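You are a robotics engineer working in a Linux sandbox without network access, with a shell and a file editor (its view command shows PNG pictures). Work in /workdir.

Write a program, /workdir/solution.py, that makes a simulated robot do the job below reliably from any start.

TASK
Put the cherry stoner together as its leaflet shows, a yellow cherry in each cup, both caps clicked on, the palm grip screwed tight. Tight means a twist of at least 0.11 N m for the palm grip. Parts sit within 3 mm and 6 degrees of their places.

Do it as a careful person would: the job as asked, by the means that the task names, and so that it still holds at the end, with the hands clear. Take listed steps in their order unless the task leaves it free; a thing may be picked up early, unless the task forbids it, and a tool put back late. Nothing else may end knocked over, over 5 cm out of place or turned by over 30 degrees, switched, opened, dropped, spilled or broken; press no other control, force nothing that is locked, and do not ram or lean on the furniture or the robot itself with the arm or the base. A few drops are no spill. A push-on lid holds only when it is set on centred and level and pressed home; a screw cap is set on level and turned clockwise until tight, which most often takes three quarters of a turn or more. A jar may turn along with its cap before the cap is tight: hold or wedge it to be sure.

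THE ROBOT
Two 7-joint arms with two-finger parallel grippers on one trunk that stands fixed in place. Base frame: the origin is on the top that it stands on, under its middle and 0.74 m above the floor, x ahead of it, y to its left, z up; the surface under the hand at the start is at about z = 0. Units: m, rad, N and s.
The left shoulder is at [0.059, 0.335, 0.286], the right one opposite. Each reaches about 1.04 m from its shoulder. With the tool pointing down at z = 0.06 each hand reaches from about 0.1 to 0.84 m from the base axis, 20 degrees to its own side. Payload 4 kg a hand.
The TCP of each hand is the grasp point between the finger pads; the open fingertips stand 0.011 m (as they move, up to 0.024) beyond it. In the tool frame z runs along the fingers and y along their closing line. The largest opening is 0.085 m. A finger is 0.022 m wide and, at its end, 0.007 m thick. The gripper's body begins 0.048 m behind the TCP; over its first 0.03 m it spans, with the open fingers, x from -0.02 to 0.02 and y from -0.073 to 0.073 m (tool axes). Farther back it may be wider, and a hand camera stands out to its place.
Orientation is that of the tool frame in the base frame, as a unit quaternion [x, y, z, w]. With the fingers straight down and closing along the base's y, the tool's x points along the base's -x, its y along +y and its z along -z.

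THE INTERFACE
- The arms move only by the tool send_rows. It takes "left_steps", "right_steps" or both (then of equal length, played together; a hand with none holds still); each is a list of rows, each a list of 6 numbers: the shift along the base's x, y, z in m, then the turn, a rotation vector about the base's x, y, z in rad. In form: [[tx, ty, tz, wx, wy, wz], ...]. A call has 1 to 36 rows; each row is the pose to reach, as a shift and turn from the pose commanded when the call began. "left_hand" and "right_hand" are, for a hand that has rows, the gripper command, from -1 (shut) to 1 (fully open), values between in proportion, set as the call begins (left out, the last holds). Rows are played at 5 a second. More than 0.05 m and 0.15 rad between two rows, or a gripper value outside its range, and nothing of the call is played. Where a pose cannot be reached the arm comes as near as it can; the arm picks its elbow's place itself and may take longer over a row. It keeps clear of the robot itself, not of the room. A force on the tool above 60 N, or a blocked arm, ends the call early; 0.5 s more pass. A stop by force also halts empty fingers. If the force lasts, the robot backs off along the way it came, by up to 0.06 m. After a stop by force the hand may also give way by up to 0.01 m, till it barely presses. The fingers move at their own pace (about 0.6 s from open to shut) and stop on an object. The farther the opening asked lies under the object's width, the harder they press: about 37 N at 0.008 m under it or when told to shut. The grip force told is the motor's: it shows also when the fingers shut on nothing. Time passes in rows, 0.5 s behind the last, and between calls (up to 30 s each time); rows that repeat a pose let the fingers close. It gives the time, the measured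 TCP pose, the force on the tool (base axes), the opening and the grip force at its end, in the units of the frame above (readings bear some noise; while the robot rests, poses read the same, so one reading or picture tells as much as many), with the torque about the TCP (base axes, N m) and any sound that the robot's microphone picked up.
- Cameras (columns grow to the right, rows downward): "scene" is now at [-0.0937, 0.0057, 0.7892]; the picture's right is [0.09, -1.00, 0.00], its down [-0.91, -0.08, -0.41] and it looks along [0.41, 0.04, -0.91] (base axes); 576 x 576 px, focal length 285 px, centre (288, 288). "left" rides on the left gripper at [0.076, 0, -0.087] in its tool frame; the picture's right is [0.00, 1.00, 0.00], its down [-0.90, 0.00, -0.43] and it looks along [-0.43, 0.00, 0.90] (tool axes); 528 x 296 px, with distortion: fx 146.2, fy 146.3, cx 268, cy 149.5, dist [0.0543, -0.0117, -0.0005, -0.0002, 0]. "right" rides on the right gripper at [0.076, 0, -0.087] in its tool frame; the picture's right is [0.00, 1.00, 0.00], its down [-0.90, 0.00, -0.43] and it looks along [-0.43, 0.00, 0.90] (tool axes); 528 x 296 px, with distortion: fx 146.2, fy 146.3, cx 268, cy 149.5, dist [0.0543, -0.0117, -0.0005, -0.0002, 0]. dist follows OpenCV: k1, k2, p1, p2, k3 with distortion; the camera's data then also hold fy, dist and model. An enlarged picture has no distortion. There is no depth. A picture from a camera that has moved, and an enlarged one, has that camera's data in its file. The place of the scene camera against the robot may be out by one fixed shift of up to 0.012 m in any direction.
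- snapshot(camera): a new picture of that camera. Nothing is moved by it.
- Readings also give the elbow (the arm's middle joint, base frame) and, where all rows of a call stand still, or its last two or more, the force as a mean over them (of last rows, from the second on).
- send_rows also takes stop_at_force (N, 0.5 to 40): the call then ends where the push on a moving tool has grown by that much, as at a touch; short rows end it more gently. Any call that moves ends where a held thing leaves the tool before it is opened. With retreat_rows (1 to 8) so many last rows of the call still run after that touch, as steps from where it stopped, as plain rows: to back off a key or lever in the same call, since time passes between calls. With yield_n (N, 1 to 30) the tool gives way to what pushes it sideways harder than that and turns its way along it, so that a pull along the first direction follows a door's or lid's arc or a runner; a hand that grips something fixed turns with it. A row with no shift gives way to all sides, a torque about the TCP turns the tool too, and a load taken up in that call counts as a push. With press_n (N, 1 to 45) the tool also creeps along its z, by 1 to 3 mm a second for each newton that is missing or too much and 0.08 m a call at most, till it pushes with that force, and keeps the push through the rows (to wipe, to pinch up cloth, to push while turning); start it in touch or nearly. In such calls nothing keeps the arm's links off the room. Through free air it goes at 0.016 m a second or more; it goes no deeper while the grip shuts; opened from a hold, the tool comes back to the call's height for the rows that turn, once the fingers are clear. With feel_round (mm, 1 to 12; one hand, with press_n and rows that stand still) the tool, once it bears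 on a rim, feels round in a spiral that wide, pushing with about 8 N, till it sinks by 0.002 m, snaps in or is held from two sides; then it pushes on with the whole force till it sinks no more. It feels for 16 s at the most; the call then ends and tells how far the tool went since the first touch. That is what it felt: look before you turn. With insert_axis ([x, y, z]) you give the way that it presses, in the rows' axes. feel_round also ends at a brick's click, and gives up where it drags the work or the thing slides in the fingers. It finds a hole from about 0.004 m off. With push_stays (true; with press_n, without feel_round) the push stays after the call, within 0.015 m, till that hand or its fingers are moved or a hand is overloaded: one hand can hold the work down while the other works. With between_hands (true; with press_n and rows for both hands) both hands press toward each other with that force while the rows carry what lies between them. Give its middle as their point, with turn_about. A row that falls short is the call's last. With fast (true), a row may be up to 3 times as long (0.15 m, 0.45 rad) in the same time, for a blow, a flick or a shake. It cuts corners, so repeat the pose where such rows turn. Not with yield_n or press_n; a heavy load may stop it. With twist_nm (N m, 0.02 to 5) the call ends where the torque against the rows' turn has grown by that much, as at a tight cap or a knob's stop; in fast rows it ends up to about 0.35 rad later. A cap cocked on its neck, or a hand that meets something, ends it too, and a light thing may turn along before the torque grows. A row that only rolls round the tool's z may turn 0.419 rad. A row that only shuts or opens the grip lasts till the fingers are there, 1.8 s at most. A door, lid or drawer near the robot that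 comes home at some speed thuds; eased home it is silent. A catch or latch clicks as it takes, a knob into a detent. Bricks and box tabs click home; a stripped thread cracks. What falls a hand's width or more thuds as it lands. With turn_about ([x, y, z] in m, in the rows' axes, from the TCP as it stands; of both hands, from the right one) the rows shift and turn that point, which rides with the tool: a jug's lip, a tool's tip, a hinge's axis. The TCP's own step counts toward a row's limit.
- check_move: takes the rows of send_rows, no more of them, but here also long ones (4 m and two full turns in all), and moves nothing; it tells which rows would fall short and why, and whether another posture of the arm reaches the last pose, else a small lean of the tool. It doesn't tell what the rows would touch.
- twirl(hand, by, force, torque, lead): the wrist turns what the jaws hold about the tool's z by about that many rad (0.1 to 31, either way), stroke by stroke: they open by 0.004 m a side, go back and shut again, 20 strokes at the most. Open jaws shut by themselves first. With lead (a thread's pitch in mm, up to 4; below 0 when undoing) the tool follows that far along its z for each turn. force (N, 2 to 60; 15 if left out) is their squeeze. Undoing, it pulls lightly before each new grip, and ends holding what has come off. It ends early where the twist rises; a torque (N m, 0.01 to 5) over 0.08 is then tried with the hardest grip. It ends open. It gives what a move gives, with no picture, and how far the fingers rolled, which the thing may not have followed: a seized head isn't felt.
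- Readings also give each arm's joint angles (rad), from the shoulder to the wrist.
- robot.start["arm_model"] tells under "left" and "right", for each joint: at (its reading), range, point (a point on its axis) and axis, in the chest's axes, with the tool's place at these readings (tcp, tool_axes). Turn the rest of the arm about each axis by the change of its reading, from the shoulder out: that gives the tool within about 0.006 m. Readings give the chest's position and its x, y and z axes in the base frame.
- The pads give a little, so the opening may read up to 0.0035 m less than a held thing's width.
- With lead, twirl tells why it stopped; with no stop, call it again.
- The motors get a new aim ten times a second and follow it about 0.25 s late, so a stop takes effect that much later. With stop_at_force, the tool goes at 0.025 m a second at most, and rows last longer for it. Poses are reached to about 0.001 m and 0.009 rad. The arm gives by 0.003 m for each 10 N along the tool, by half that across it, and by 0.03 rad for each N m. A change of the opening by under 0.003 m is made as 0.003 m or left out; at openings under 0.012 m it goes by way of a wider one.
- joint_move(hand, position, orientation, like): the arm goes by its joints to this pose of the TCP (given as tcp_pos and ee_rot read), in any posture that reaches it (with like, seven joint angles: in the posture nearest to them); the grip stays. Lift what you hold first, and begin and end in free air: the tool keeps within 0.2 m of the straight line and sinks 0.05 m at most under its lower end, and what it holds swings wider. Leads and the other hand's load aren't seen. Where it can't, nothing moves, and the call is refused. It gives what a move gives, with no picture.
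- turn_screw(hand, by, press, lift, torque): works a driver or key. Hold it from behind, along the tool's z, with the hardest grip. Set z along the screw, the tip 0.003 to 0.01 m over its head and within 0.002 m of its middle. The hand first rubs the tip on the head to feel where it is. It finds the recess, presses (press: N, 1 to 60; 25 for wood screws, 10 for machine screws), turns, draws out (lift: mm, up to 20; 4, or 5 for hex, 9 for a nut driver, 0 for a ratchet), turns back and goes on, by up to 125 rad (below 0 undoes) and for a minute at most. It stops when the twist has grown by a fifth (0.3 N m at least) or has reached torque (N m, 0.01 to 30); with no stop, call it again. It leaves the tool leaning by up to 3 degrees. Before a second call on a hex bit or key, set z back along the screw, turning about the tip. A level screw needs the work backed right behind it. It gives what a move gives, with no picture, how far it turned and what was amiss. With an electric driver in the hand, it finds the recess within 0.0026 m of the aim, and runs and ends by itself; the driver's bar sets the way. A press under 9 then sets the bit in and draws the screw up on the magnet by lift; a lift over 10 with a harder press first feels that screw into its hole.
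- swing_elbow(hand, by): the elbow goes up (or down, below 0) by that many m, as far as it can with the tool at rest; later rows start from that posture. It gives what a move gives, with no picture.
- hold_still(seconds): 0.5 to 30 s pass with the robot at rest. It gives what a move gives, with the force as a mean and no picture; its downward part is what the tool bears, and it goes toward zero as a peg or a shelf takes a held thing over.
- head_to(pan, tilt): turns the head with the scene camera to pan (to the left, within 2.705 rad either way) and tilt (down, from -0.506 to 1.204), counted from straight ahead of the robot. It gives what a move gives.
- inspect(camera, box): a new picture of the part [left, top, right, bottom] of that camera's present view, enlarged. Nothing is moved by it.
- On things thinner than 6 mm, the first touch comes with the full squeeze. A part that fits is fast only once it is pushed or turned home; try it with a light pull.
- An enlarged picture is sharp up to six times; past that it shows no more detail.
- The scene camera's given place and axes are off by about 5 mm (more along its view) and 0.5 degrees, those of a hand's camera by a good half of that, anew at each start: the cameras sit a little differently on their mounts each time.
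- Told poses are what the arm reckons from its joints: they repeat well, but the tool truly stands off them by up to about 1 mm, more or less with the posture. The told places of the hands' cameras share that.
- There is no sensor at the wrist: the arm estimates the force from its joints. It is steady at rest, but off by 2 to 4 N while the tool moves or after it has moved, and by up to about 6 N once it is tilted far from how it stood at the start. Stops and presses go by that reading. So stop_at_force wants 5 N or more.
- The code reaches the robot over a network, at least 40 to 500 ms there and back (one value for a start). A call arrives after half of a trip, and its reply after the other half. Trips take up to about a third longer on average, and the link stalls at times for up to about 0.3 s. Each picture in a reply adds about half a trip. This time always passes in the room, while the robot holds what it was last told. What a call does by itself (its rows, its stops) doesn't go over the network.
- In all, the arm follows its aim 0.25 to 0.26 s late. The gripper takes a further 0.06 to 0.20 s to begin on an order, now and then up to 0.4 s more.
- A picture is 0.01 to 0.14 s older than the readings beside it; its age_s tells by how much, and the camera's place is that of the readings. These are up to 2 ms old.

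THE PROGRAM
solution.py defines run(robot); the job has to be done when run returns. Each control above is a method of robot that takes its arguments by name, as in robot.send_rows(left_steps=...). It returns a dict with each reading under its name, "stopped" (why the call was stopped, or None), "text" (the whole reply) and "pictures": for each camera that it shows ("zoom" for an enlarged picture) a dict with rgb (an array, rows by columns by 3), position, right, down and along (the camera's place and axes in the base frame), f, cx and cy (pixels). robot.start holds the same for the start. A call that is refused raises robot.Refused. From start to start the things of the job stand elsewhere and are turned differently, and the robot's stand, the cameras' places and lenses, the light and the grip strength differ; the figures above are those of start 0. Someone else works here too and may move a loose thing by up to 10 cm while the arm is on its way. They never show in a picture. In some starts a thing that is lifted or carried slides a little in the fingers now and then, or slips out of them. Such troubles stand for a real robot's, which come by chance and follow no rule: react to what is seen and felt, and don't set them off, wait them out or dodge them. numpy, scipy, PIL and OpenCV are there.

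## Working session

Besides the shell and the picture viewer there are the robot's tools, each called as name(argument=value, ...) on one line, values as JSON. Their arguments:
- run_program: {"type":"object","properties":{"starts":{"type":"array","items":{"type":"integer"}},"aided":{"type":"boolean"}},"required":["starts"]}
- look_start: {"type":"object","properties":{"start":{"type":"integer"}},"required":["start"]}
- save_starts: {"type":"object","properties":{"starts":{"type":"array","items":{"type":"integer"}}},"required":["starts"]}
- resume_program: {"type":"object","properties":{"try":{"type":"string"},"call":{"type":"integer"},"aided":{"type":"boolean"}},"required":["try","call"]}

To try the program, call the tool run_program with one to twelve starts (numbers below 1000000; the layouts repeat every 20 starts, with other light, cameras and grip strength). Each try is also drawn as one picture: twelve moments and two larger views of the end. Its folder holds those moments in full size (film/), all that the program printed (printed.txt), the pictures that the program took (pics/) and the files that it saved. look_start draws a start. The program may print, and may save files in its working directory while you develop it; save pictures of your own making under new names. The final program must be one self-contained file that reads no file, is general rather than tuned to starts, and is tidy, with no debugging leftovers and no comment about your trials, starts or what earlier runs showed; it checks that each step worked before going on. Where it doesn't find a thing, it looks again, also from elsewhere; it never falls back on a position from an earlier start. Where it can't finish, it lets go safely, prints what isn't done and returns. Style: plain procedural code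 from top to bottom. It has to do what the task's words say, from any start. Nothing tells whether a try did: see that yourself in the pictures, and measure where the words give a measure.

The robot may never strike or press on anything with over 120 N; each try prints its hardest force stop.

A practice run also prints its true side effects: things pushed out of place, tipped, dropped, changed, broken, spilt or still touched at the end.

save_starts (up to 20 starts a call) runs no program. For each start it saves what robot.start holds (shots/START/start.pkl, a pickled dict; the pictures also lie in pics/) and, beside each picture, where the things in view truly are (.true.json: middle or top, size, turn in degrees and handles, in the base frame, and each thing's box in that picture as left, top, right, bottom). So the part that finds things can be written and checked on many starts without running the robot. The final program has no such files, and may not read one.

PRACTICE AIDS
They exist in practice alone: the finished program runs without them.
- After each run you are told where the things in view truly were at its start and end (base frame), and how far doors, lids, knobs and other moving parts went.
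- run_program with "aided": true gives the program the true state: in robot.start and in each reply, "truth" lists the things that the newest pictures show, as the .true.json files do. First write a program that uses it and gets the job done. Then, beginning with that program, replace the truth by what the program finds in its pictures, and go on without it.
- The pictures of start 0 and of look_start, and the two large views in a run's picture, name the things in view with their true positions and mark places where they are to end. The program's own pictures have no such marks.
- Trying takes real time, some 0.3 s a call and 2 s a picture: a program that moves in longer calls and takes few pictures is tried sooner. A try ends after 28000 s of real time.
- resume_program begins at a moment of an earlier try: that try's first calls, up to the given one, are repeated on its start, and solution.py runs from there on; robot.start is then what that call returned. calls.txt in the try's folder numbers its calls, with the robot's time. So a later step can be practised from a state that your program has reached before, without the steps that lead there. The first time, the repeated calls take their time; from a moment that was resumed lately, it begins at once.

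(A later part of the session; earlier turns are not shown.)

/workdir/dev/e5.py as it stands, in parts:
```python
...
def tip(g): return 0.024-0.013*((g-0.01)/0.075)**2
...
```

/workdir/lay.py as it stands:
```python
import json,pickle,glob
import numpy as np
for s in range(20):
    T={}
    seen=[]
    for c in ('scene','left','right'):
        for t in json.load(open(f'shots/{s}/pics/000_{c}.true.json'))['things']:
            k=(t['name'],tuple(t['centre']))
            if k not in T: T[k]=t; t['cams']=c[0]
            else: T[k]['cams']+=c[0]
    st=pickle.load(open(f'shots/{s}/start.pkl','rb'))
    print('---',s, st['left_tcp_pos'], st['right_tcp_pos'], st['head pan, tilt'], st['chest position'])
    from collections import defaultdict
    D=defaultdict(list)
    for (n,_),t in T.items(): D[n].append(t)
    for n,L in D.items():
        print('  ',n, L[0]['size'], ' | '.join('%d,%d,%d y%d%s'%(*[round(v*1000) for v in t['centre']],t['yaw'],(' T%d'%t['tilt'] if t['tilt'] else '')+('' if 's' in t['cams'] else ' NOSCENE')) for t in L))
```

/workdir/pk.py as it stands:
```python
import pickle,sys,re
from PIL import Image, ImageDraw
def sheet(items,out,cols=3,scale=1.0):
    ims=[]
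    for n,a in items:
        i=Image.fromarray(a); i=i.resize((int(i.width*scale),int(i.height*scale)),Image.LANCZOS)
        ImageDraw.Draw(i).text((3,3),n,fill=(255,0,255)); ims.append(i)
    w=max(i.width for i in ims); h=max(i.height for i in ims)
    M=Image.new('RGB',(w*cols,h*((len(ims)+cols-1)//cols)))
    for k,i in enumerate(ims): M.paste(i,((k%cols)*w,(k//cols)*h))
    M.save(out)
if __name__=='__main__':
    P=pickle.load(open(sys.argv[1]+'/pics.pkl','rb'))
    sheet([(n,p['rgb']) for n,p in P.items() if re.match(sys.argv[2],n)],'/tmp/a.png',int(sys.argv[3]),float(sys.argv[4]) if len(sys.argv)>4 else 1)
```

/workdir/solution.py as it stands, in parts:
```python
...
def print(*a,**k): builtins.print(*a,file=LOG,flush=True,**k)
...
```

```bash
cd /workdir; D=$(ls -d runs/* | tail -1); echo $D; cut -c1-900 $D/log.txt | sed 's/  */ /g'
```

```text
runs/007_start7
 left [470.2 240.6 240.1] err [ -8.8 -18.4 0.1] F [0.0, -0.1, -0.4] gap 0.0624 0.1 None {'left hand out of reach, approached as far as the arm can': 'row 11 (row 11: joint 6, 7 at its end (1 is at the shoulder); short by 0.01 m and 0.14 rad)'} 8.6
 left [470.2 241.4 48.3] err [ -8.8 -17.6 -0.3628] F [0.9, 1.5, -0.1] gap 0.0624 0.1 None {} 10.3
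 left [471. 240.9 42.1] err [ -8. -18.1 13.4372] F [-0.2, 0.8, 0.3] gap 0.0624 0.0 stopped in row 1 (left hand): the force on the tool changed by as much as was asked; the commanded pose now lies on the row's line, as far along as the tool got {'stopped in row 1 (left hand)': "the force on the tool changed by as much as was asked; the commanded pose now lies on the row's line, as far along as the tool got"} 11.9
grip tray left [471. 240.5 46.1] err [ 0. -0.4 4. ] F [0.4, 0.5, 1.5] gap 0.0403 0.4 stopped in row 1 (left hand): the held thing left the tool; the commanded pose is now the measured one {'stopped in row 1 (left hand)': 'the held thing left the tool; the commanded pose is now the measured one'} 13.8
lifted left [476.4 255.2 199.8] err [ -2.6 -3.8 -40.2] F [-0.3, -0.3, -0.5] gap 0.0403 0.1 None {'left hand out of reach, approached as far as the arm can': 'row 5 (row 5: joint 6, 7 at its end (1 is at the shoulder); short by 0.039 m and 0.0 rad)'} 15.4
 left [354.9 -24.6 200.1] err [ -3.1 -4.6 -39.9] F [1.1, 1.2, -1.0] gap 0.0403 0.1 None {} 17.7
 left [354.5 -24.5 38.7] err [ -3.5 -4.5 -31.3] F [-3.1, 4.5, 20.5] gap 0.0429 4.5 None {} 19.8
down tray left [355.3 -24.6 39.8] err [-2.7 -4.6 9.8] F [0.0, 1.6, 7.0] gap 0.0376 0.9 stopped in row 1 (left hand): the force on the tool changed by as much as was asked; the commanded pose now lies on the row's line, as far along as the tool got {'stopped in row 1 (left hand)': "the force on the tool changed by as much as was asked; the commanded pose now lies on the row's line, as far along as the tool got"} 21.0
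 truth [([0.477, 0.258, 0.012], 89.0, 0, [0.0, 0.024])]
 left [354.8 -24.2 237.8] err [-0.5 0.4 -2.2] F [0.5, 0.1, -0.3] gap 0.0604 0.0 None {} 25.2
 left [252.9 -18.9 238.1] err [-0.1 1.1 -1.9] F [1.6, -0.6, -1.0] gap 0.0525 0.0 None {} 26.3
 left [252.7 -19.5 41.9] err [-0.3 0.5 -2.2881] F [0.6, 1.4, 1.2] gap 0.0525 0.2 None {} 28.1
grip plate left [252.9 -20.1 23. ] err [-0.1 -0.1 -1.1881] F [-0.8, 0.1, 2.8] gap 0.038 22.0 None {} 30.5
lifted left [252.8 -19.1 238.4] err [-0.2 0.9 -1.6] F [-0.4, -0.4, -1.9] gap 0.038 21.4 None {} 32.1
 left [358.3 -18.9 237.7] err [ 0.3 1.1 -2.3] F [0.0, 1.6, -1.1] gap 0.038 21.8 None {} 33.5
 left [357.3 -19.7 168.1] err [-0.7 0.3 -1.9] F [-0.1, -0.2, -1.0] gap 0.038 21.7 None {} 34.5
down plate left [357.5 -19.9 66.7] err [-0.5 0.1 16.7] F [-0.4, -0.3, -0.2] gap 0.038 22.4 stopped in row 3 (left hand): the force on the tool changed by as much as was asked; the commanded pose now lies on the row's line, as far along as the tool got {'stopped in row 3 (left hand)': "the force on the tool changed by as much as was asked; the commanded pose now lies on the row's line, as far along as the tool got"} 39.8
 truth [([0.358, -0.02, 0.049], -90.0, 0, [0.044, 0.054])]
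grip cherry left [412.8 204.3 29.3] err [-0.2 0.3 -0.247] F [0.3, 1.2, -0.2] gap 0.0231 2.3 None {} 50.0
lifted left [412.2 203.9 239.7] err [-0.8 -0.1 -0.3] F [1.4, 0.1, -0.4] gap 0.0231 1.8 None {} 51.8
down cherry left [ 358.5 -100.2 77.9] err [ 0.5 -0.2 12.9] F [-0.3, 1.5, 0.8] gap 0.0231 2.1 stopped in row 1 (left hand): the force on the tool changed by as much as was asked; the commanded pose now lies on the row's line, as far along as the tool got {'stopped in row 1 (left hand)': "the force on the tool changed by as much as was asked; the commanded pose now lies on the row's line, as far along as the tool got"} 57.5
 truth [([0.359, -0.1, 0.063], -178.0, 5, [0.05, 0.076]), ([0.286, 0.055, 0.012], 4.0, 0, [0.0, 0.024]), ([0.193, -0.054, 0.012], 171.0, 0, [0.0, 0.024]), ([0.143, 0.09, 0.012], 125.0, 0, [0.0, 0.024]), ([0.29, 0.35, 0.012], 160.0, 0, [0.0, 0.024]), ([0.177, -0.009, 0.012], -131.0, 0, [0.0, 0.024])]
grip cherry left [285.2 55.7 29.1] err [-0.8 0.7 -0.447] F [0.0, 0.6, -0.7] gap 0.0228 4.7 None {} 68.0
lifted left [285.8 56.1 240.2] err [-0.2 1.1 0.2] F [0.1, 0.6, -1.8] gap 0.0228 5.0 None {} 69.6
down cherry left [358.4 -67.6 78.6] err [ 0.4 0.4 13.6] F [-0.3, 0.3, 0.2] gap 0.0228 4.9 stopped in row 1 (left hand): the force on the tool changed by as much as was asked; the commanded pose now lies on the row's line, as far along as the tool got {'stopped in row 1 (left hand)': "the force on the tool changed by as much as was asked; the commanded pose now lies on the row's line, as far along as the tool got"} 76.2
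 truth [([0.358, -0.1, 0.063], -178.0, 5, [0.05, 0.076]), ([0.358, -0.068, 0.063], -86.0, 2, [0.051, 0.075]), ([0.193, -0.054, 0.012], 171.0, 0, [0.0, 0.024]), ([0.143, 0.09, 0.012], 125.0, 0, [0.0, 0.024]), ([0.29, 0.35, 0.012], 160.0, 0, [0.0, 0.024]), ([0.177, -0.009, 0.012], -131.0, 0, [0.0, 0.024])]
grip cherry left [192.1 -53.6 29.8] err [-0.9 0.4 0.253] F [0.3, 0.0, -0.1] gap 0.0215 13.7 None {} 86.0
lifted left [192.3 -54. 241. ] err [-0.7 0. 1. ] F [1.3, 0.6, -0.8] gap 0.0215 14.2 None {} 87.6
down cherry left [357.5 -36. 79.3] err [-0.5 0. 14.3] F [-0.3, 0.7, -0.2] gap 0.0215 14.1 stopped in row 1 (left hand): the force on the tool changed by as much as was asked; the commanded pose now lies on the row's line, as far along as the tool got {'stopped in row 1 (left hand)': "the force on the tool changed by as much as was asked; the commanded pose now lies on the row's line, as far along as the tool got"} 94.1
 truth [([0.358, -0.1, 0.063], -178.0, 5, [0.05, 0.076]), ([0.358, -0.068, 0.063], -86.0, 2, [0.051, 0.075]), ([0.358, -0.036, 0.063], 171.0, 9, [0.048, 0.077]), ([0.143, 0.09, 0.012], 125.0, 0, [0.0, 0.024]), ([0.29, 0.35, 0.012], 160.0, 0, [0.0, 0.024]), ([0.177, -0.009, 0.012], -131.0, 0, [0.0, 0.024])]
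 left [312.9 327.6 284.6] err [ 12.9 -122.4 -15.4] F [0.7, 1.0, -0.7] gap 0.036 0.0 None {'left hand out of reach, approached as far as the arm can': 'row 9 (row 9: joint 6, 7 at its end (1 is at the shoulder); short by 0.035 m and 0.0 rad)'} 100.8
grip spring right [ 218.2 -336.3 56.5] err [ 0.0958 -0.3 0.2237] F [0.9, -0.8, 2.8] gap 0.0139 20.8 None {} 111.4
down spring right [361.7 97.1 110.5] err [ 0.1456 0.0479 14.2237] F [0.8, -2.0, 3.0] gap 0.0139 20.6 stopped in row 3 (right hand): the force on the tool changed by as much as was asked; the commanded pose now lies on the row's line, as far along as the tool got {'stopped in row 3 (right hand)': "the force on the tool changed by as much as was asked; the commanded pose now lies on the row's line, as far along as the tool got"} 121.8
 truth [([0.174, -0.275, 0.028], -155.0, 0, [0.0, 0.056]), ([0.358, 0.095, 0.082], -161.0, 0, [0.054, 0.11])]
grip spring right [ 178.4 -273.6 55.8] err [-0.3656 -0.3345 -0.0757] F [0.5, -1.9, 1.3] gap 0.0145 20.7 None {} 134.5
down spring right [ 360.8 -131.3 109.7] err [-0.4598 -0.1849 13.8243] F [0.0, -1.4, 2.5] gap 0.0145 20.9 stopped in row 3 (right hand): the force on the tool changed by as much as was asked; the commanded pose now lies on the row's line, as far along as the tool got {'stopped in row 3 (right hand)': "the force on the tool changed by as much as was asked; the commanded pose now lies on the row's line, as far along as the tool got"} 144.0
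 truth [([0.358, -0.135, 0.082], -125.0, 0, [0.054, 0.11]), ([0.358, 0.095, 0.082], -161.0, 0, [0.054, 0.11])]
grip bar right [497. 11.3 61.2] err [ 0. 0.3 -0.347] F [-0.1, -1.1, 0.5] gap 0.0241 23.8 None {} 152.9
lifted right [496.9 11.5 240.3] err [-0.1 0.5 0.3] F [1.0, -0.2, -3.1] gap 0.0241 24.2 None {} 154.3
down bar right [358. -19.4 131.4] err [ 0. 0.6 21.4] F [0.6, -1.2, -0.9] gap 0.0241 23.8 stopped in row 2 (right hand): the force on the tool changed by as much as was asked; the commanded pose now lies on the row's line, as far along as the tool got {'stopped in row 2 (right hand)': "the force on the tool changed by as much as was asked; the commanded pose now lies on the row's line, as far along as the tool got"} 159.8
 truth [([0.358, -0.019, 0.107], -90.0, 0, [0.08, 0.134])]
grip cap right [ 501.1 -208.2 29.6] err [ 0.1 -0.2 -0.2521] F [1.1, -0.6, 0.9] gap 0.0175 23.6 None {} 170.5
lifted right [ 501.4 -208.5 240.1] err [ 0.4 -0.5 0.1] F [1.9, -0.6, 0.1] gap 0.0175 23.4 None {} 172.1
down cap right [357.8 95.4 151.9] err [-0.2 0.4 11.9] F [-0.7, -1.1, -1.4] gap 0.0175 24.1 stopped in row 1 (right hand): the force on the tool changed by as much as was asked; the commanded pose now lies on the row's line, as far along as the tool got {'heard': 'snap', 'stopped in row 1 (right hand)': "the force on the tool changed by as much as was asked; the commanded pose now lies on the row's line, as far along as the tool got"} 177.6
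press right [357.8 95.3 151.9] err [ 0. -0.1 8. ] F [-4.4, -3.1, 12.0] gap 0.0175 24.2 None {} 178.5
press right [357.9 95.8 147.6] err [ 0.1 0.4 11.7] F [-5.8, -4.1, 18.9] gap 0.0175 23.9 None {} 179.4
press right [357.9 96.3 145.8] err [ 0.1 0.9 17.9] F [-8.9, -5.7, 30.7] gap 0.0175 24.0 None {} 180.3
 right [357.9 96.2 145.8] err [ 0.1 0.8 17.9] F [0.5, -0.4, 0.6] gap 0.0304 0.2 None {} 181.8
 right [358.4 94.7 241.8] err [ 0.6 -0.7 1.8] F [1.7, -0.5, 0.2] gap 0.0304 0.1 None {} 183.1
 truth [([0.358, 0.096, 0.133], 118.0, 0, [0.123, 0.143]), ([0.281, -0.264, 0.01], -104.0, 0, [0.0, 0.021])]
grip cap right [ 281.8 -264.7 30.9] err [ 0.8 -0.7 1.0479] F [-1.3, -1.9, 1.3] gap 0.0172 22.7 None {} 191.4
lifted right [ 281.5 -264.9 241. ] err [ 0.5 -0.9 1. ] F [0.2, -0.5, -2.0] gap 0.0172 22.4 None {} 193.2
down cap right [ 358.1 -136.5 154.4] err [ 0.1 -1.5 14.4] F [0.3, -1.6, 3.1] gap 0.0172 22.7 stopped in row 1 (right hand): the force on the tool changed by as much as was asked; the commanded pose now lies on the row's line, as far along as the tool got {'stopped in row 1 (right hand)': "the force on the tool changed by as much as was asked; the commanded pose now lies on the row's line, as far along as the tool got"} 197.9
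press right [ 357.6 -136.4 152.9] err [-0.5 0.1 6.5] F [-0.2, -1.4, 0.9] gap 0.0172 22.8 stopped in row 1 (right hand): the force on the tool changed by as much as was asked; the commanded pose now lies on the row's line, as far along as the tool got {'heard': 'snap', 'stopped in row 1 (right hand)': "the force on the tool changed by as much as was asked; the commanded pose now lies on the row's line, as far along as the tool got"} 199.0
press right [ 357.6 -136.3 152.5] err [0. 0.1 7.6] F [0.4, -1.3, 1.0] gap 0.0172 22.2 stopped in row 1 (right hand): the force on the tool changed by as much as was asked; the commanded pose now lies on the row's line, as far along as the tool got {'stopped in row 1 (right hand)': "the force on the tool changed by as much as was asked; the commanded pose now lies on the row's line, as far along as the tool got"} 200.1
press right [ 357.5 -136.2 152.2] err [-0.1 0.1 7.7] F [0.4, -1.6, 0.7] gap 0.0172 23.4 stopped in row 1 (right hand): the force on the tool changed by as much as was asked; the commanded pose now lies on the row's line, as far along as the tool got {'stopped in row 1 (right hand)': "the force on the tool changed by as much as was asked; the commanded pose now lies on the row's line, as far along as the tool got"} 201.2
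 truth [([0.358, 0.096, 0.133], 118.0, 0, [0.123, 0.143]), ([0.358, -0.136, 0.133], -108.0, 0, [0.123, 0.143])]
 right [ 218.4 -195.7 83.3] err [ 2.4 1.3 25.38] F [0.8, -1.7, 1.2] gap 0.0545 0.0 None {'right hand out of reach, approached as far as the arm can': 'row 5 (row 5: joint 4 at its end (1 is at the shoulder); short by 0.025 m and 0.0 rad)'} 208.7
 right [ 220.1 -194.3 74.5] err [ 4.1 2.7 36.58] F [0.6, -1.9, 1.7] gap 0.0545 0.1 None {'right hand out of reach, approached as far as the arm can': 'row 1 (row 1: joint 4 at its end (1 is at the shoulder); short by 0.011 m and 0.0 rad)'} 209.7
grip grip right [ 220. -194.3 74.5] err [ 4. 2.7 36.58] F [0.5, -1.9, 1.7] gap 0.0343 0.1 None {} 210.7
lifted right [ 219.4 -194.2 276.4] err [ 3.4 2.8 36.4] F [0.8, -0.2, -0.8] gap 0.0343 0.1 None {} 212.2
 right [362. -17.1 275.8] err [ 4. 2.9 35.8] F [0.1, -1.9, 1.0] gap 0.0343 0.0 None {} 214.2
 right [362. -17. 216.3] err [ 4. 3. 36.3] F [0.1, -1.1, 1.7] gap 0.0343 0.0 None {} 215.3
down grip right [362.1 -17.9 176.1] err [ 4.1 2.1 36.1] F [0.0, -0.9, 2.7] gap 0.0343 0.1 None {} 217.7
 truth [([0.216, -0.197, 0.017], -33.0, 0, [0.0, 0.034])]
 truth [([0.358, -0.019, 0.107], -90.0, 0, [0.08, 0.134])]
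['clock: 220.3', 'right_tcp_pos: [0.362, -0.0174, 0.1763]', 'right_ee_rot: [0.708, 0.706, -0.007, 0.0]', 'right_contact_force: [0.0, -0.8, 2.7]', 'right_mean force: [0.0, -0.83, 2.72]', 'right_wrist_torque: [0.13, 0.04, 0.17]', 'right_finger_gap: 0.0', 'right_grip_force: 17.1', 'right_joint angles: [-1.587, -1.026, -1.513, 1.709, -1.012, 1.557, 1.73]', 'right_elbow: [0.0539, 0.0339, 0.4982]', 'fingers rolled: 0.0', 'strokes: 0', 'stopped: the jaws are shut, and hold nothing']
 truth [([0.216, -0.197, 0.017], -33.0, 0, [0.0, 0.034])]
 truth [([0.358, -0.019, 0.107], -90.0, 0, [0.08, 0.134])]
['clock: 222.7', 'right_tcp_pos: [0.362, -0.0174, 0.1763]', 'right_ee_rot: [0.708, 0.706, -0.007, 0.0]', 'right_contact_force: [0.0, -0.8, 2.8]', 'right_mean force: [0.02, -0.83, 2.73]', 'right_wrist_torque: [0.13, 0.03, 0.17]', 'right_finger_gap: 0.0', 'right_grip_force: 16.7', 'right_joint angles: [-1.587, -1.026, -1.513, 1.709, -1.012, 1.557, 1.73]', 'right_elbow: [0.0539, 0.0339, 0.4982]', 'fingers rolled: 0.0', 'strokes: 0', 'stopped: the jaws are shut, and hold nothing']
 truth [([0.216, -0.197, 0.017], -33.0, 0, [0.0, 0.034])]
 truth [([0.358, -0.019, 0.107], -90.0, 0, [0.08, 0.134])]
 truth [([0.216, -0.197, 0.017], -33.0, 0, [0.0, 0.034])]
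```

```bash
cd /workdir
python3 pk.py runs/007_start7 'plate_held|bar_held|cap_held|spring_held|cherry_held4' 3; cp /tmp/a.png /tmp/b.png;  python3 pk.py runs/007_start7 'plate_over|spring_over1|bar_over|cap_over|end' 3 0.9
```

```text
(no output)
```

View /tmp/b.png

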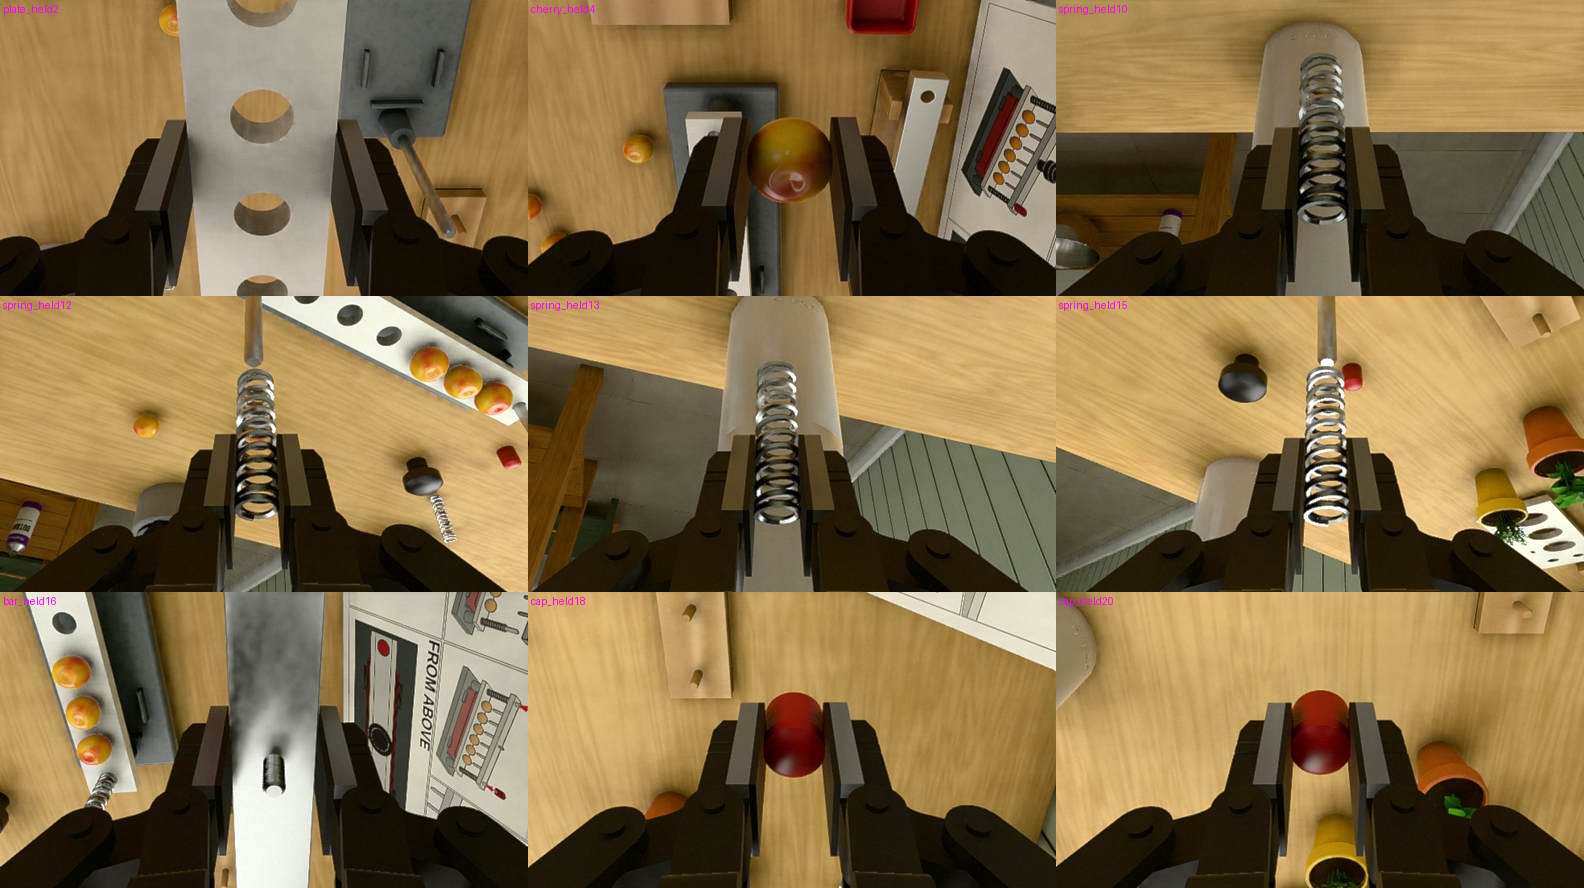

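View /tmp/a.png

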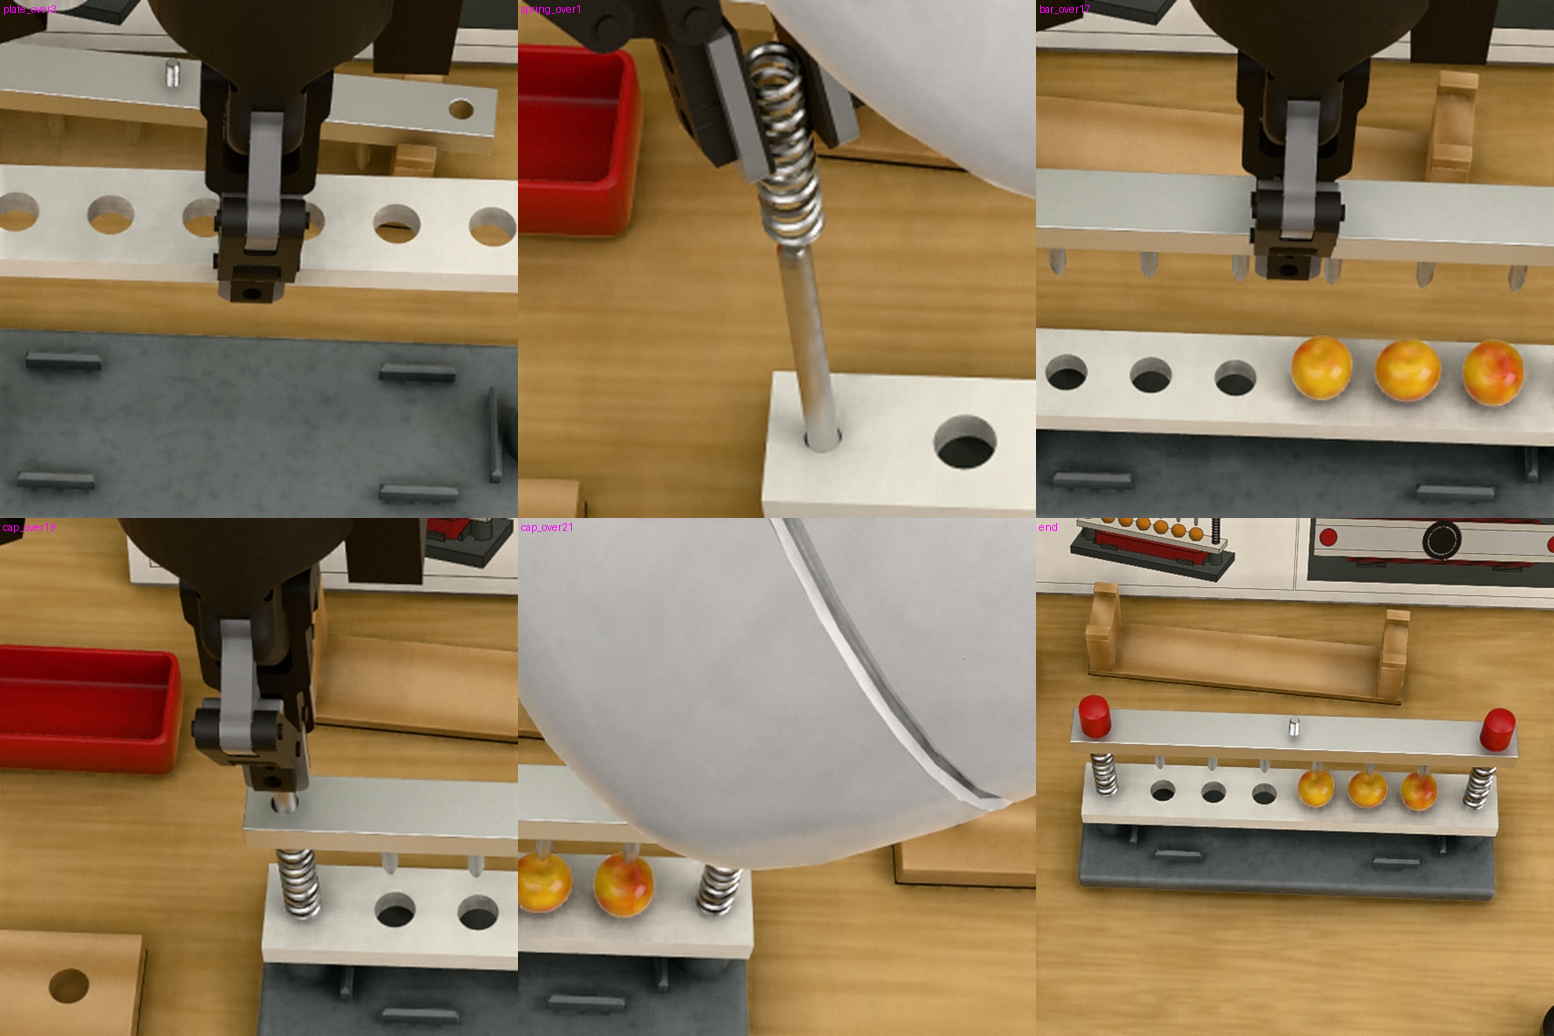

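```bash
cd /workdir; mkdir -p src; python3 - <<'EOF'
import pickle
for s in range(20):
    st=pickle.load(open(f'shots/{s}/start.pkl','rb')); p=st['pictures']
    print(s,p['scene']['f'],p['scene']['rgb'].shape,p['scene']['position'],p['left']['f'],p['left']['cx'],p['left']['cy'],p['right']['f'],st['left_joint angles'],st['right_joint angles'][-1])
EOF
cat > src/10_head.py <<'EOF'
"""Puts the cherry stoner together: tray, cup plate, cherries, springs, punch bar, caps, palm grip.

Lengths are in metres and poses are 4x4 matrices in the robot's base frame. A part's own frame has
its origin in the middle of its underside, z up and, for a long part, x along it.
"""
import itertools
from types import SimpleNamespace

import cv2
import numpy as np
from scipy import ndimage
from scipy.optimize import least_squares
from scipy.spatial.transform import Rotation

HANDS = ("left", "right")
SIDE = {"left": 1, "right": -1}
OTHER = {"left": "right", "right": "left"}
UP = np.array([0.0, 0.0, 1.0])

# The arms: shoulder of the left one, link lengths, joint limits, and the hand camera's mount.
SHOULDER = np.array([0.06, 0.33, 0.286])
UPPER_ARM, FOREARM, WRIST_TO_TCP = 0.421, 0.3144, 0.3095
JOINT_LIMITS = np.array([3.054, 2.199, 3.054, 2.531, 3.054, 2.042, 3.054])
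CAMERA_IN_TOOL = np.array([[0.0, -0.9021, -0.4315, 0.076],
                           [1.0, 0.0, 0.0, 0.0],
                           [0.0, -0.4315, 0.9021, -0.087],
                           [0.0, 0.0, 0.0, 1.0]])

# What the program knows at any moment.
S = SimpleNamespace()


class Setback(Exception):
    """A step did not work out; the caller may try it again."""


# ---------------------------------------------------------------- poses

def shift(x=0.0, y=0.0, z=0.0):
    pose = np.eye(4)
    pose[:3, 3] = x, y, z
    return pose


def turn(x=0.0, y=0.0, z=0.0):
    """The pose that turns by a rotation vector."""
    pose = np.eye(4)
    pose[:3, :3] = cv2.Rodrigues(np.array([x, y, z], float))[0]
    return pose


def flat_pose(x, y, z=0.0, yaw=0.0):
    return shift(x, y, z) @ turn(z=yaw)


def tool_pose(place, yaw=0.0, lean=0.0):
    """Fingers down; at yaw 0 the camera faces the robot, and a positive lean raises it."""
    return shift(*place) @ turn(z=yaw) @ turn(y=np.pi + lean)


def inverse(pose):
    return np.linalg.inv(pose)


def apply(pose, points):
    return np.asarray(points, float) @ pose[:3, :3].T + pose[:3, 3]


def rotation_between(first, second):
    return Rotation.from_matrix(second[:3, :3] @ first[:3, :3].T).as_rotvec()


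def distance(first, second):
    return np.linalg.norm(first[:3, 3] - second[:3, 3])


def yaw_of(pose):
    return np.arctan2(pose[1, 0], pose[0, 0])


def unit(vectors):
    return vectors / np.maximum(np.linalg.norm(vectors, axis=-1, keepdims=True), 1e-12)


EOF
cat > src/20_arm.py <<'EOF'
# ---------------------------------------------------------------- kinematics

def zyz_angles(frames):
    return (np.arctan2(frames[..., 1, 2], frames[..., 0, 2]),
            np.arccos(np.clip(frames[..., 2, 2], -1, 1)),
            np.arctan2(frames[..., 2, 1], -frames[..., 2, 0]))


def postures(hand, poses, swivel=0.35):
    """Approximate joint angles for tool poses, with the elbow swung outward from straight up."""
    mirror = np.diag([1.0, SIDE[hand], 1.0, 1.0])
    poses = mirror @ np.asarray(poses) @ mirror
    span = poses[..., :3, 3] - WRIST_TO_TCP * poses[..., :3, 2] - SHOULDER
    length = np.linalg.norm(span, axis=-1, keepdims=True)
    along = span / length
    outward = unit(np.cross(UP, along))
    height = np.cos(swivel) * np.cross(along, outward) + np.sin(swivel) * outward
    cosine = np.clip((UPPER_ARM**2 + length**2 - FOREARM**2) / (2 * UPPER_ARM * length), -1, 1)
    upper = cosine * along + np.sqrt(1 - cosine**2) * height
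    fore = unit(span - UPPER_ARM * upper)
    hinge = np.cross(height, along)
    q1, q2, q3 = zyz_angles(np.stack([np.cross(hinge, upper), hinge, upper], -1))
    q4 = np.arccos(np.clip((upper * fore).sum(-1), -1, 1))
    wrist = np.stack([np.cross(hinge, fore), hinge, fore], -2) @ poses[..., :3, :3]
    q5, q6, q7 = zyz_angles(wrist)
    return np.stack([-q1, q2, q3, q4, q5, q6, (q7 + 2 * np.pi) % (2 * np.pi) - np.pi], -1)


def strain(hand, poses):
    """How awkward tool poses are for an arm: 0 when easy, infinite when out of reach."""
    angles = postures(hand, poses)
    room = JOINT_LIMITS - np.abs(angles)
    room[..., [0, 2]] = 1.0
    room[..., 3] = np.minimum(room[..., 3] + 0.02, angles[..., 3] - 0.45)
    room[..., 6] -= 0.25
    cost = (np.clip(1 - room / 0.45, 0, None)**2).sum(-1)
    return np.where(room.min(-1) > 0.04, cost, np.inf)


def glide(hand, first, second):
    """Poses a row apart from one pose to the next, rolling the way that the wrist has room for."""
    axis = np.cross(first[:3, 2], second[:3, 2])
    swing = unit(axis) * np.arctan2(np.linalg.norm(axis), first[:3, 2] @ second[:3, 2])
    roll = yaw_of(inverse(turn(*swing) @ first) @ second)
    if abs(roll) > 0.8 or distance(first, second) > 0.15:
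        here = distance(first, tool(hand)) < 0.005 and np.linalg.norm(rotation_between(first, tool(hand))) < 0.05
        begin = joints(hand)[6] if here else postures(hand, first)[6]
        wanted = SIDE[hand] * (postures(hand, second)[6] - begin)
        roll += 2 * np.pi * np.round((wanted - roll) / (2 * np.pi))
    count = int(np.ceil(max(distance(first, second) / 0.045, np.hypot(roll, np.linalg.norm(swing)) / 0.14, 1)))
    poses = []
    for part in np.arange(1, count + 1) / count:
        pose = turn(*swing * part) @ first @ turn(z=roll * part)
        pose[:3, 3] = first[:3, 3] + part * (second[:3, 3] - first[:3, 3])
        poses.append(pose)
    return poses


def trace(hand, stops):
    return [pose for pair in zip(stops, stops[1:]) for pose in glide(hand, *pair)]


# ---------------------------------------------------------------- moving

def command(name, **arguments):
    reply = getattr(S.robot, name)(**arguments)
    if "left_tcp_pos" in reply:
        S.reading = reply
    return reply


def tool(hand):
    pose = shift(*S.reading[hand + "_tcp_pos"])
    pose[:3, :3] = Rotation.from_quat(S.reading[hand + "_ee_rot"]).as_matrix()
    return pose


def joints(hand):
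    return np.array(S.reading[hand + "_joint angles"])


def opening(hand):
    return S.reading[hand + "_finger_gap"]


def tip_depth(gap):
    """How far the fingertips stand beyond the TCP."""
    return 0.024 - 0.013 * ((gap - 0.01) / 0.075)**2


def rows_for(hand, poses):
    aim = S.aim[hand]
    return [np.r_[pose[:3, 3] - aim[:3, 3], rotation_between(aim, pose)].tolist() for pose in poses]


def forget_aim(hand):
    """The commanded pose is not told; after a stop it is taken from the readings again."""
    S.aim[hand], S.aim_count[hand] = tool(hand), 1


def settle_aim(hand, pose):
    """Averages the readings of free moves into the commanded pose."""
    if distance(pose, tool(hand)) > 0.002:
        forget_aim(hand)
        return
    S.aim_count[hand] += 1
    share = 1 / S.aim_count[hand]
    aim = turn(*share * rotation_between(pose, tool(hand))) @ pose
    aim[:3, 3] = pose[:3, 3] + share * (tool(hand)[:3, 3] - pose[:3, 3])
    S.aim[hand] = aim


def play(paths, gap=None, **options):
    """Plays a list of poses for each given hand; tells whether all of them arrived."""
    count = max(len(poses) for poses in paths.values())
    paths = {hand: poses + poses[-1:] * (count - len(poses)) for hand, poses in paths.items()}
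    for begin in range(0, count, 36):
        arguments = {hand + "_steps": rows_for(hand, poses[begin:begin + 36]) for hand, poses in paths.items()}
        if gap is not None:
            arguments.update({hand + "_hand": float(np.clip(gap / 0.0425 - 1, -1, 1)) for hand in paths})
        reply = command("send_rows", **arguments, **options)
        short = any("out of reach" in key for key in reply)
        for hand, poses in paths.items():
            if short or reply["stopped"] or "press_n" in options:
                forget_aim(hand)
            else:
                settle_aim(hand, poses[begin:begin + 36][-1])
        if short or reply["stopped"]:
            return False
    return True


def move(hand, *stops, **options):
    return play({hand: trace(hand, [S.aim[hand], *stops])}, **options)


def set_gap(hand, gap):
    play({hand: [S.aim[hand]]}, gap=gap)


def arm_follows(hand, stops):
    """Asks the robot whether the arm can go through these poses from where it is."""
    poses = trace(hand, [S.aim[hand], *stops])
    poses = poses[::-1][::len(poses) // 36 + 1][::-1]
    try:
        reply = command("check_move", **{hand + "_steps": rows_for(hand, poses)})
    except S.robot.Refused:
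        return False
    return not any("would fall short" in key for key in reply)


def jump(hand, pose):
    """Goes by the joints to a pose high above the table, into the arm's usual posture."""
    try:
        command("joint_move", hand=hand, position=pose[:3, 3].tolist(),
                orientation=Rotation.from_matrix(pose[:3, :3]).as_quat().tolist(),
                like=postures(hand, pose).tolist())
    except S.robot.Refused:
        return False
    forget_aim(hand)
    return distance(pose, tool(hand)) < 0.005


EOF
cat > dev/shim.py <<'EOF'
import builtins, pickle, time
np.set_printoptions(precision=4, suppress=True, linewidth=200)
LOG = open('log.txt', 'w')
def log(*a):
    builtins.print('[%d %.0f]' % (getattr(S, 'ncalls', 0), S.reading.get('clock', 0)), *a, file=LOG, flush=True)
def mm(p): return np.round(np.asarray(p) * 1000, 1).tolist()
def swivel(hand):
    m = np.array([1, SIDE[hand], 1]); T = tool(hand)
    span = (T[:3, 3] - WRIST_TO_TCP * T[:3, 2]) * m - SHOULDER; a = unit(span); o = unit(np.cross(UP, a))
    e = np.array(S.reading[hand + '_elbow']) * m - SHOULDER
    return np.arctan2(e @ o, e @ np.cross(a, o))
EOF
cat > dev/e6.py <<'EOF'
def run(robot):
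    S.robot=robot; S.reading=robot.start; S.aim={}; S.aim_count={}
    for h in HANDS: forget_aim(h); log(h,joints(h),postures(h,tool(h),swivel(h)),swivel(h))
    rng=np.random.default_rng(0)
    for h in HANDS:
        s=SIDE[h]
        park=tool_pose([0.2,0.6*s,0.42],s*1.57)
        log('park',move(h,park),joints(h),postures(h,tool(h)),swivel(h))
    for h in HANDS:
        s=SIDE[h]
        for i in range(16):
            while 1:
                T=tool_pose([rng.uniform(0.1,0.45),s*rng.uniform(-0.15,0.4),0.22],rng.uniform(-3.14,3.14),rng.choice([0,0,0.4]))
                if i%2: T=tool_pose([0.358,0,0.22],rng.choice([-1.57,1.57]))
                if strain(h,T)<1 and np.hypot(T[0,3]-0.06,T[1,3]-0.33*s)>0.15: break
            c=arm_follows(h,[T]); ok=move(h,T)
            log(h,mm(T[:3,3]),c,ok,'sw %.2f'%swivel(h),joints(h),np.round(postures(h,T),2))
        t=S.reading['clock']; log('jump',jump(h,tool_pose([0.2,0.6*s,0.42],s*1.57)),joints(h),swivel(h))
EOF
cat src/10_head.py src/20_arm.py dev/shim.py dev/e6.py > solution.py
```

```text
0 284.9 (576, 576, 3) [-0.0937  0.0057  0.7892] 146.2 268.0 149.5 146.2 [-0.169, 0.363, -0.777, 1.7, 0.272, 1.19, 2.464] 2.47
1 297.0 (576, 576, 3) [-9.340e-02  1.000e-04  7.891e-01] 146.2 268.0 149.5 146.2 [-0.305, 0.567, -0.923, 1.529, 0.464, 1.278, 2.459] 2.409
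2 227.0 (576, 576, 3) [-0.0862 -0.0032  0.7954] 146.2 268.0 149.5 146.2 [-0.756, 0.552, -1.307, 1.656, 0.545, 1.361, 2.506] 2.402
3 282.8 (576, 576, 3) [-0.0938  0.0035  0.7889] 146.2 268.0 149.5 146.2 [0.049, 0.328, -0.574, 1.489, 0.18, 1.379, 2.506] 2.421
4 219.1 (576, 576, 3) [-0.0988  0.0061  0.7855] 146.2 268.0 149.5 146.2 [-0.85, 0.546, -1.454, 1.566, 0.543, 1.513, 2.525] 2.354
5 266.3 (576, 576, 3) [-0.0844  0.0012  0.797 ] 146.2 268.0 149.5 146.2 [0.241, 0.353, -0.396, 1.396, 0.134, 1.421, 2.503] 2.487
6 265.0 (576, 576, 3) [-0.0972  0.0296  0.7914] 146.2 268.0 149.5 146.2 [-0.138, 0.232, 0.45, 1.663, -0.105, 1.271, -2.534] 2.255
7 260.3 (576, 576, 3) [-0.0967  0.003   0.7869] 146.2 268.0 149.5 146.2 [0.059, 0.29, -0.515, 1.48, 0.143, 1.41, 2.564] 2.44
8 215.2 (576, 576, 3) [-0.0951 -0.0062  0.7881] 146.2 268.0 149.5 146.2 [2.217, -0.546, 1.34, 1.672, 0.532, 1.6, 2.246] 2.442
9 228.2 (576, 576, 3) [-0.0864  0.0055  0.7953] 146.2 268.0 149.5 146.2 [0.15, 0.195, 0.504, 1.73, -0.099, 1.241, -2.763] 2.442
10 237.4 (576, 576, 3) [-0.1007  0.018   0.7858] 146.2 268.0 149.5 146.2 [-0.302, 0.464, 0.429, 1.449, -0.197, 1.271, -2.393] 2.299
11 259.2 (576, 576, 3) [-0.0824  0.0078  0.7994] 146.2 268.0 149.5 146.2 [-0.677, 0.354, -1.342, 1.585, 0.347, 1.478, 2.457] 2.513
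12 248.7 (576, 576, 3) [-0.0976  0.0064  0.7864] 146.2 268.0 149.5 146.2 [-0.072, 0.302, -0.663, 1.531, 0.187, 1.374, 2.534] 2.48
13 276.0 (576, 576, 3) [-0.0874 -0.0022  0.7942] 146.2 268.0 149.5 146.2 [-0.595, 0.576, -1.203, 1.611, 0.55, 1.339, 2.457] 2.403
14 232.1 (576, 576, 3) [-0.0937  0.014   0.7901] 146.2 268.0 149.5 146.2 [-0.703, 0.609, -1.306, 1.677, 0.604, 1.332, 2.431] 2.358
15 228.0 (576, 576, 3) [-0.0825  0.0133  0.8001] 146.2 268.0 149.5 146.2 [-0.504, 0.771, -1.272, 1.389, 0.733, 1.497, 2.416] 2.41
16 288.3 (576, 576, 3) [-0.088   0.0015  0.7937] 146.2 268.0 149.5 146.2 [-0.777, 0.475, -1.3, 1.543, 0.459, 1.471, 2.601] 2.419
17 245.3 (576, 576, 3) [-0.0894  0.0035  0.7926] 146.2 268.0 149.5 146.2 [-0.663, 0.586, -1.14, 1.604, 0.548, 1.307, 2.581] 2.466
18 295.9 (576, 576, 3) [-0.095  -0.0083  0.7884] 146.2 268.0 149.5 146.2 [-0.604, 0.557, -1.168, 1.641, 0.529, 1.3, 2.485] 2.414
19 273.4 (576, 576, 3) [-0.0966  0.0148  0.788 ] 146.2 268.0 149.5 146.2 [-0.716, 0.492, -1.26, 1.552, 0.471, 1.442, 2.571] 2.367
```

run_program(starts=[7], aided=true)

```text
start 7: the program ran to its end; ended at 140 s after 68 calls; force stops 0; side effects: none; picture: runs/008_start7/film.png
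truly, at the start (base frame, m): stone tray middle [0.479, 0.259, 0.012], turned 90.0 degrees; cup plate middle [0.253, -0.02, 0.005], turned -90.0 degrees; yellow cherry middle [0.413, 0.204, 0.012], turned -179.0 degrees; yellow cherry middle [0.286, 0.055, 0.012], turned 4.0 degrees; yellow cherry middle [0.193, -0.054, 0.012], turned 171.0 degrees; yellow cherry middle [0.143, 0.09, 0.012], turned 125.0 degrees; yellow cherry middle [0.29, 0.35, 0.012], turned 160.0 degrees; yellow cherry middle [0.177, -0.009, 0.012], turned -131.0 degrees; return spring middle [0.174, -0.275, 0.028], turned -155.0 degrees; return spring middle [0.214, -0.336, 0.028], turned 169.0 degrees; punch bar middle [0.497, 0.011, 0.037], turned -94.0 degrees; post cap middle [0.501, -0.208, 0.01], turned 125.0 degrees; post cap middle [0.281, -0.264, 0.01], turned -104.0 degrees; palm grip middle [0.216, -0.197, 0.017], turned -33.0 degrees; cherry stoner leaflet middle [0.647, -0.02, 0.133], turned -90.0 degrees; stoner base middle [0.358, -0.02, 0.068], turned -90.0 degrees
truly, at the end (base frame, m): stone tray middle [0.479, 0.259, 0.012], turned 90.0 degrees; cup plate middle [0.253, -0.02, 0.005], turned -90.0 degrees; yellow cherry middle [0.413, 0.204, 0.012], turned -179.0 degrees; yellow cherry middle [0.286, 0.055, 0.012], turned 4.0 degrees; yellow cherry middle [0.193, -0.054, 0.012], turned 171.0 degrees; yellow cherry middle [0.143, 0.09, 0.012], turned 125.0 degrees; yellow cherry middle [0.29, 0.35, 0.012], turned 160.0 degrees; yellow cherry middle [0.177, -0.009, 0.012], turned -131.0 degrees; return spring middle [0.174, -0.275, 0.028], turned -155.0 degrees; return spring middle [0.214, -0.336, 0.028], turned 169.0 degrees; punch bar middle [0.497, 0.011, 0.037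], turned -94.0 degrees; post cap middle [0.501, -0.208, 0.01], turned 125.0 degrees; post cap middle [0.281, -0.264, 0.01], turned -104.0 degrees; palm grip middle [0.216, -0.197, 0.017], turned -33.0 degrees; yellow thyme pot middle [0.298, -0.53, 0.044], turned -90.0 degrees; blue chive pot middle [0.438, -0.535, 0.057], turned -90.0 degrees
```

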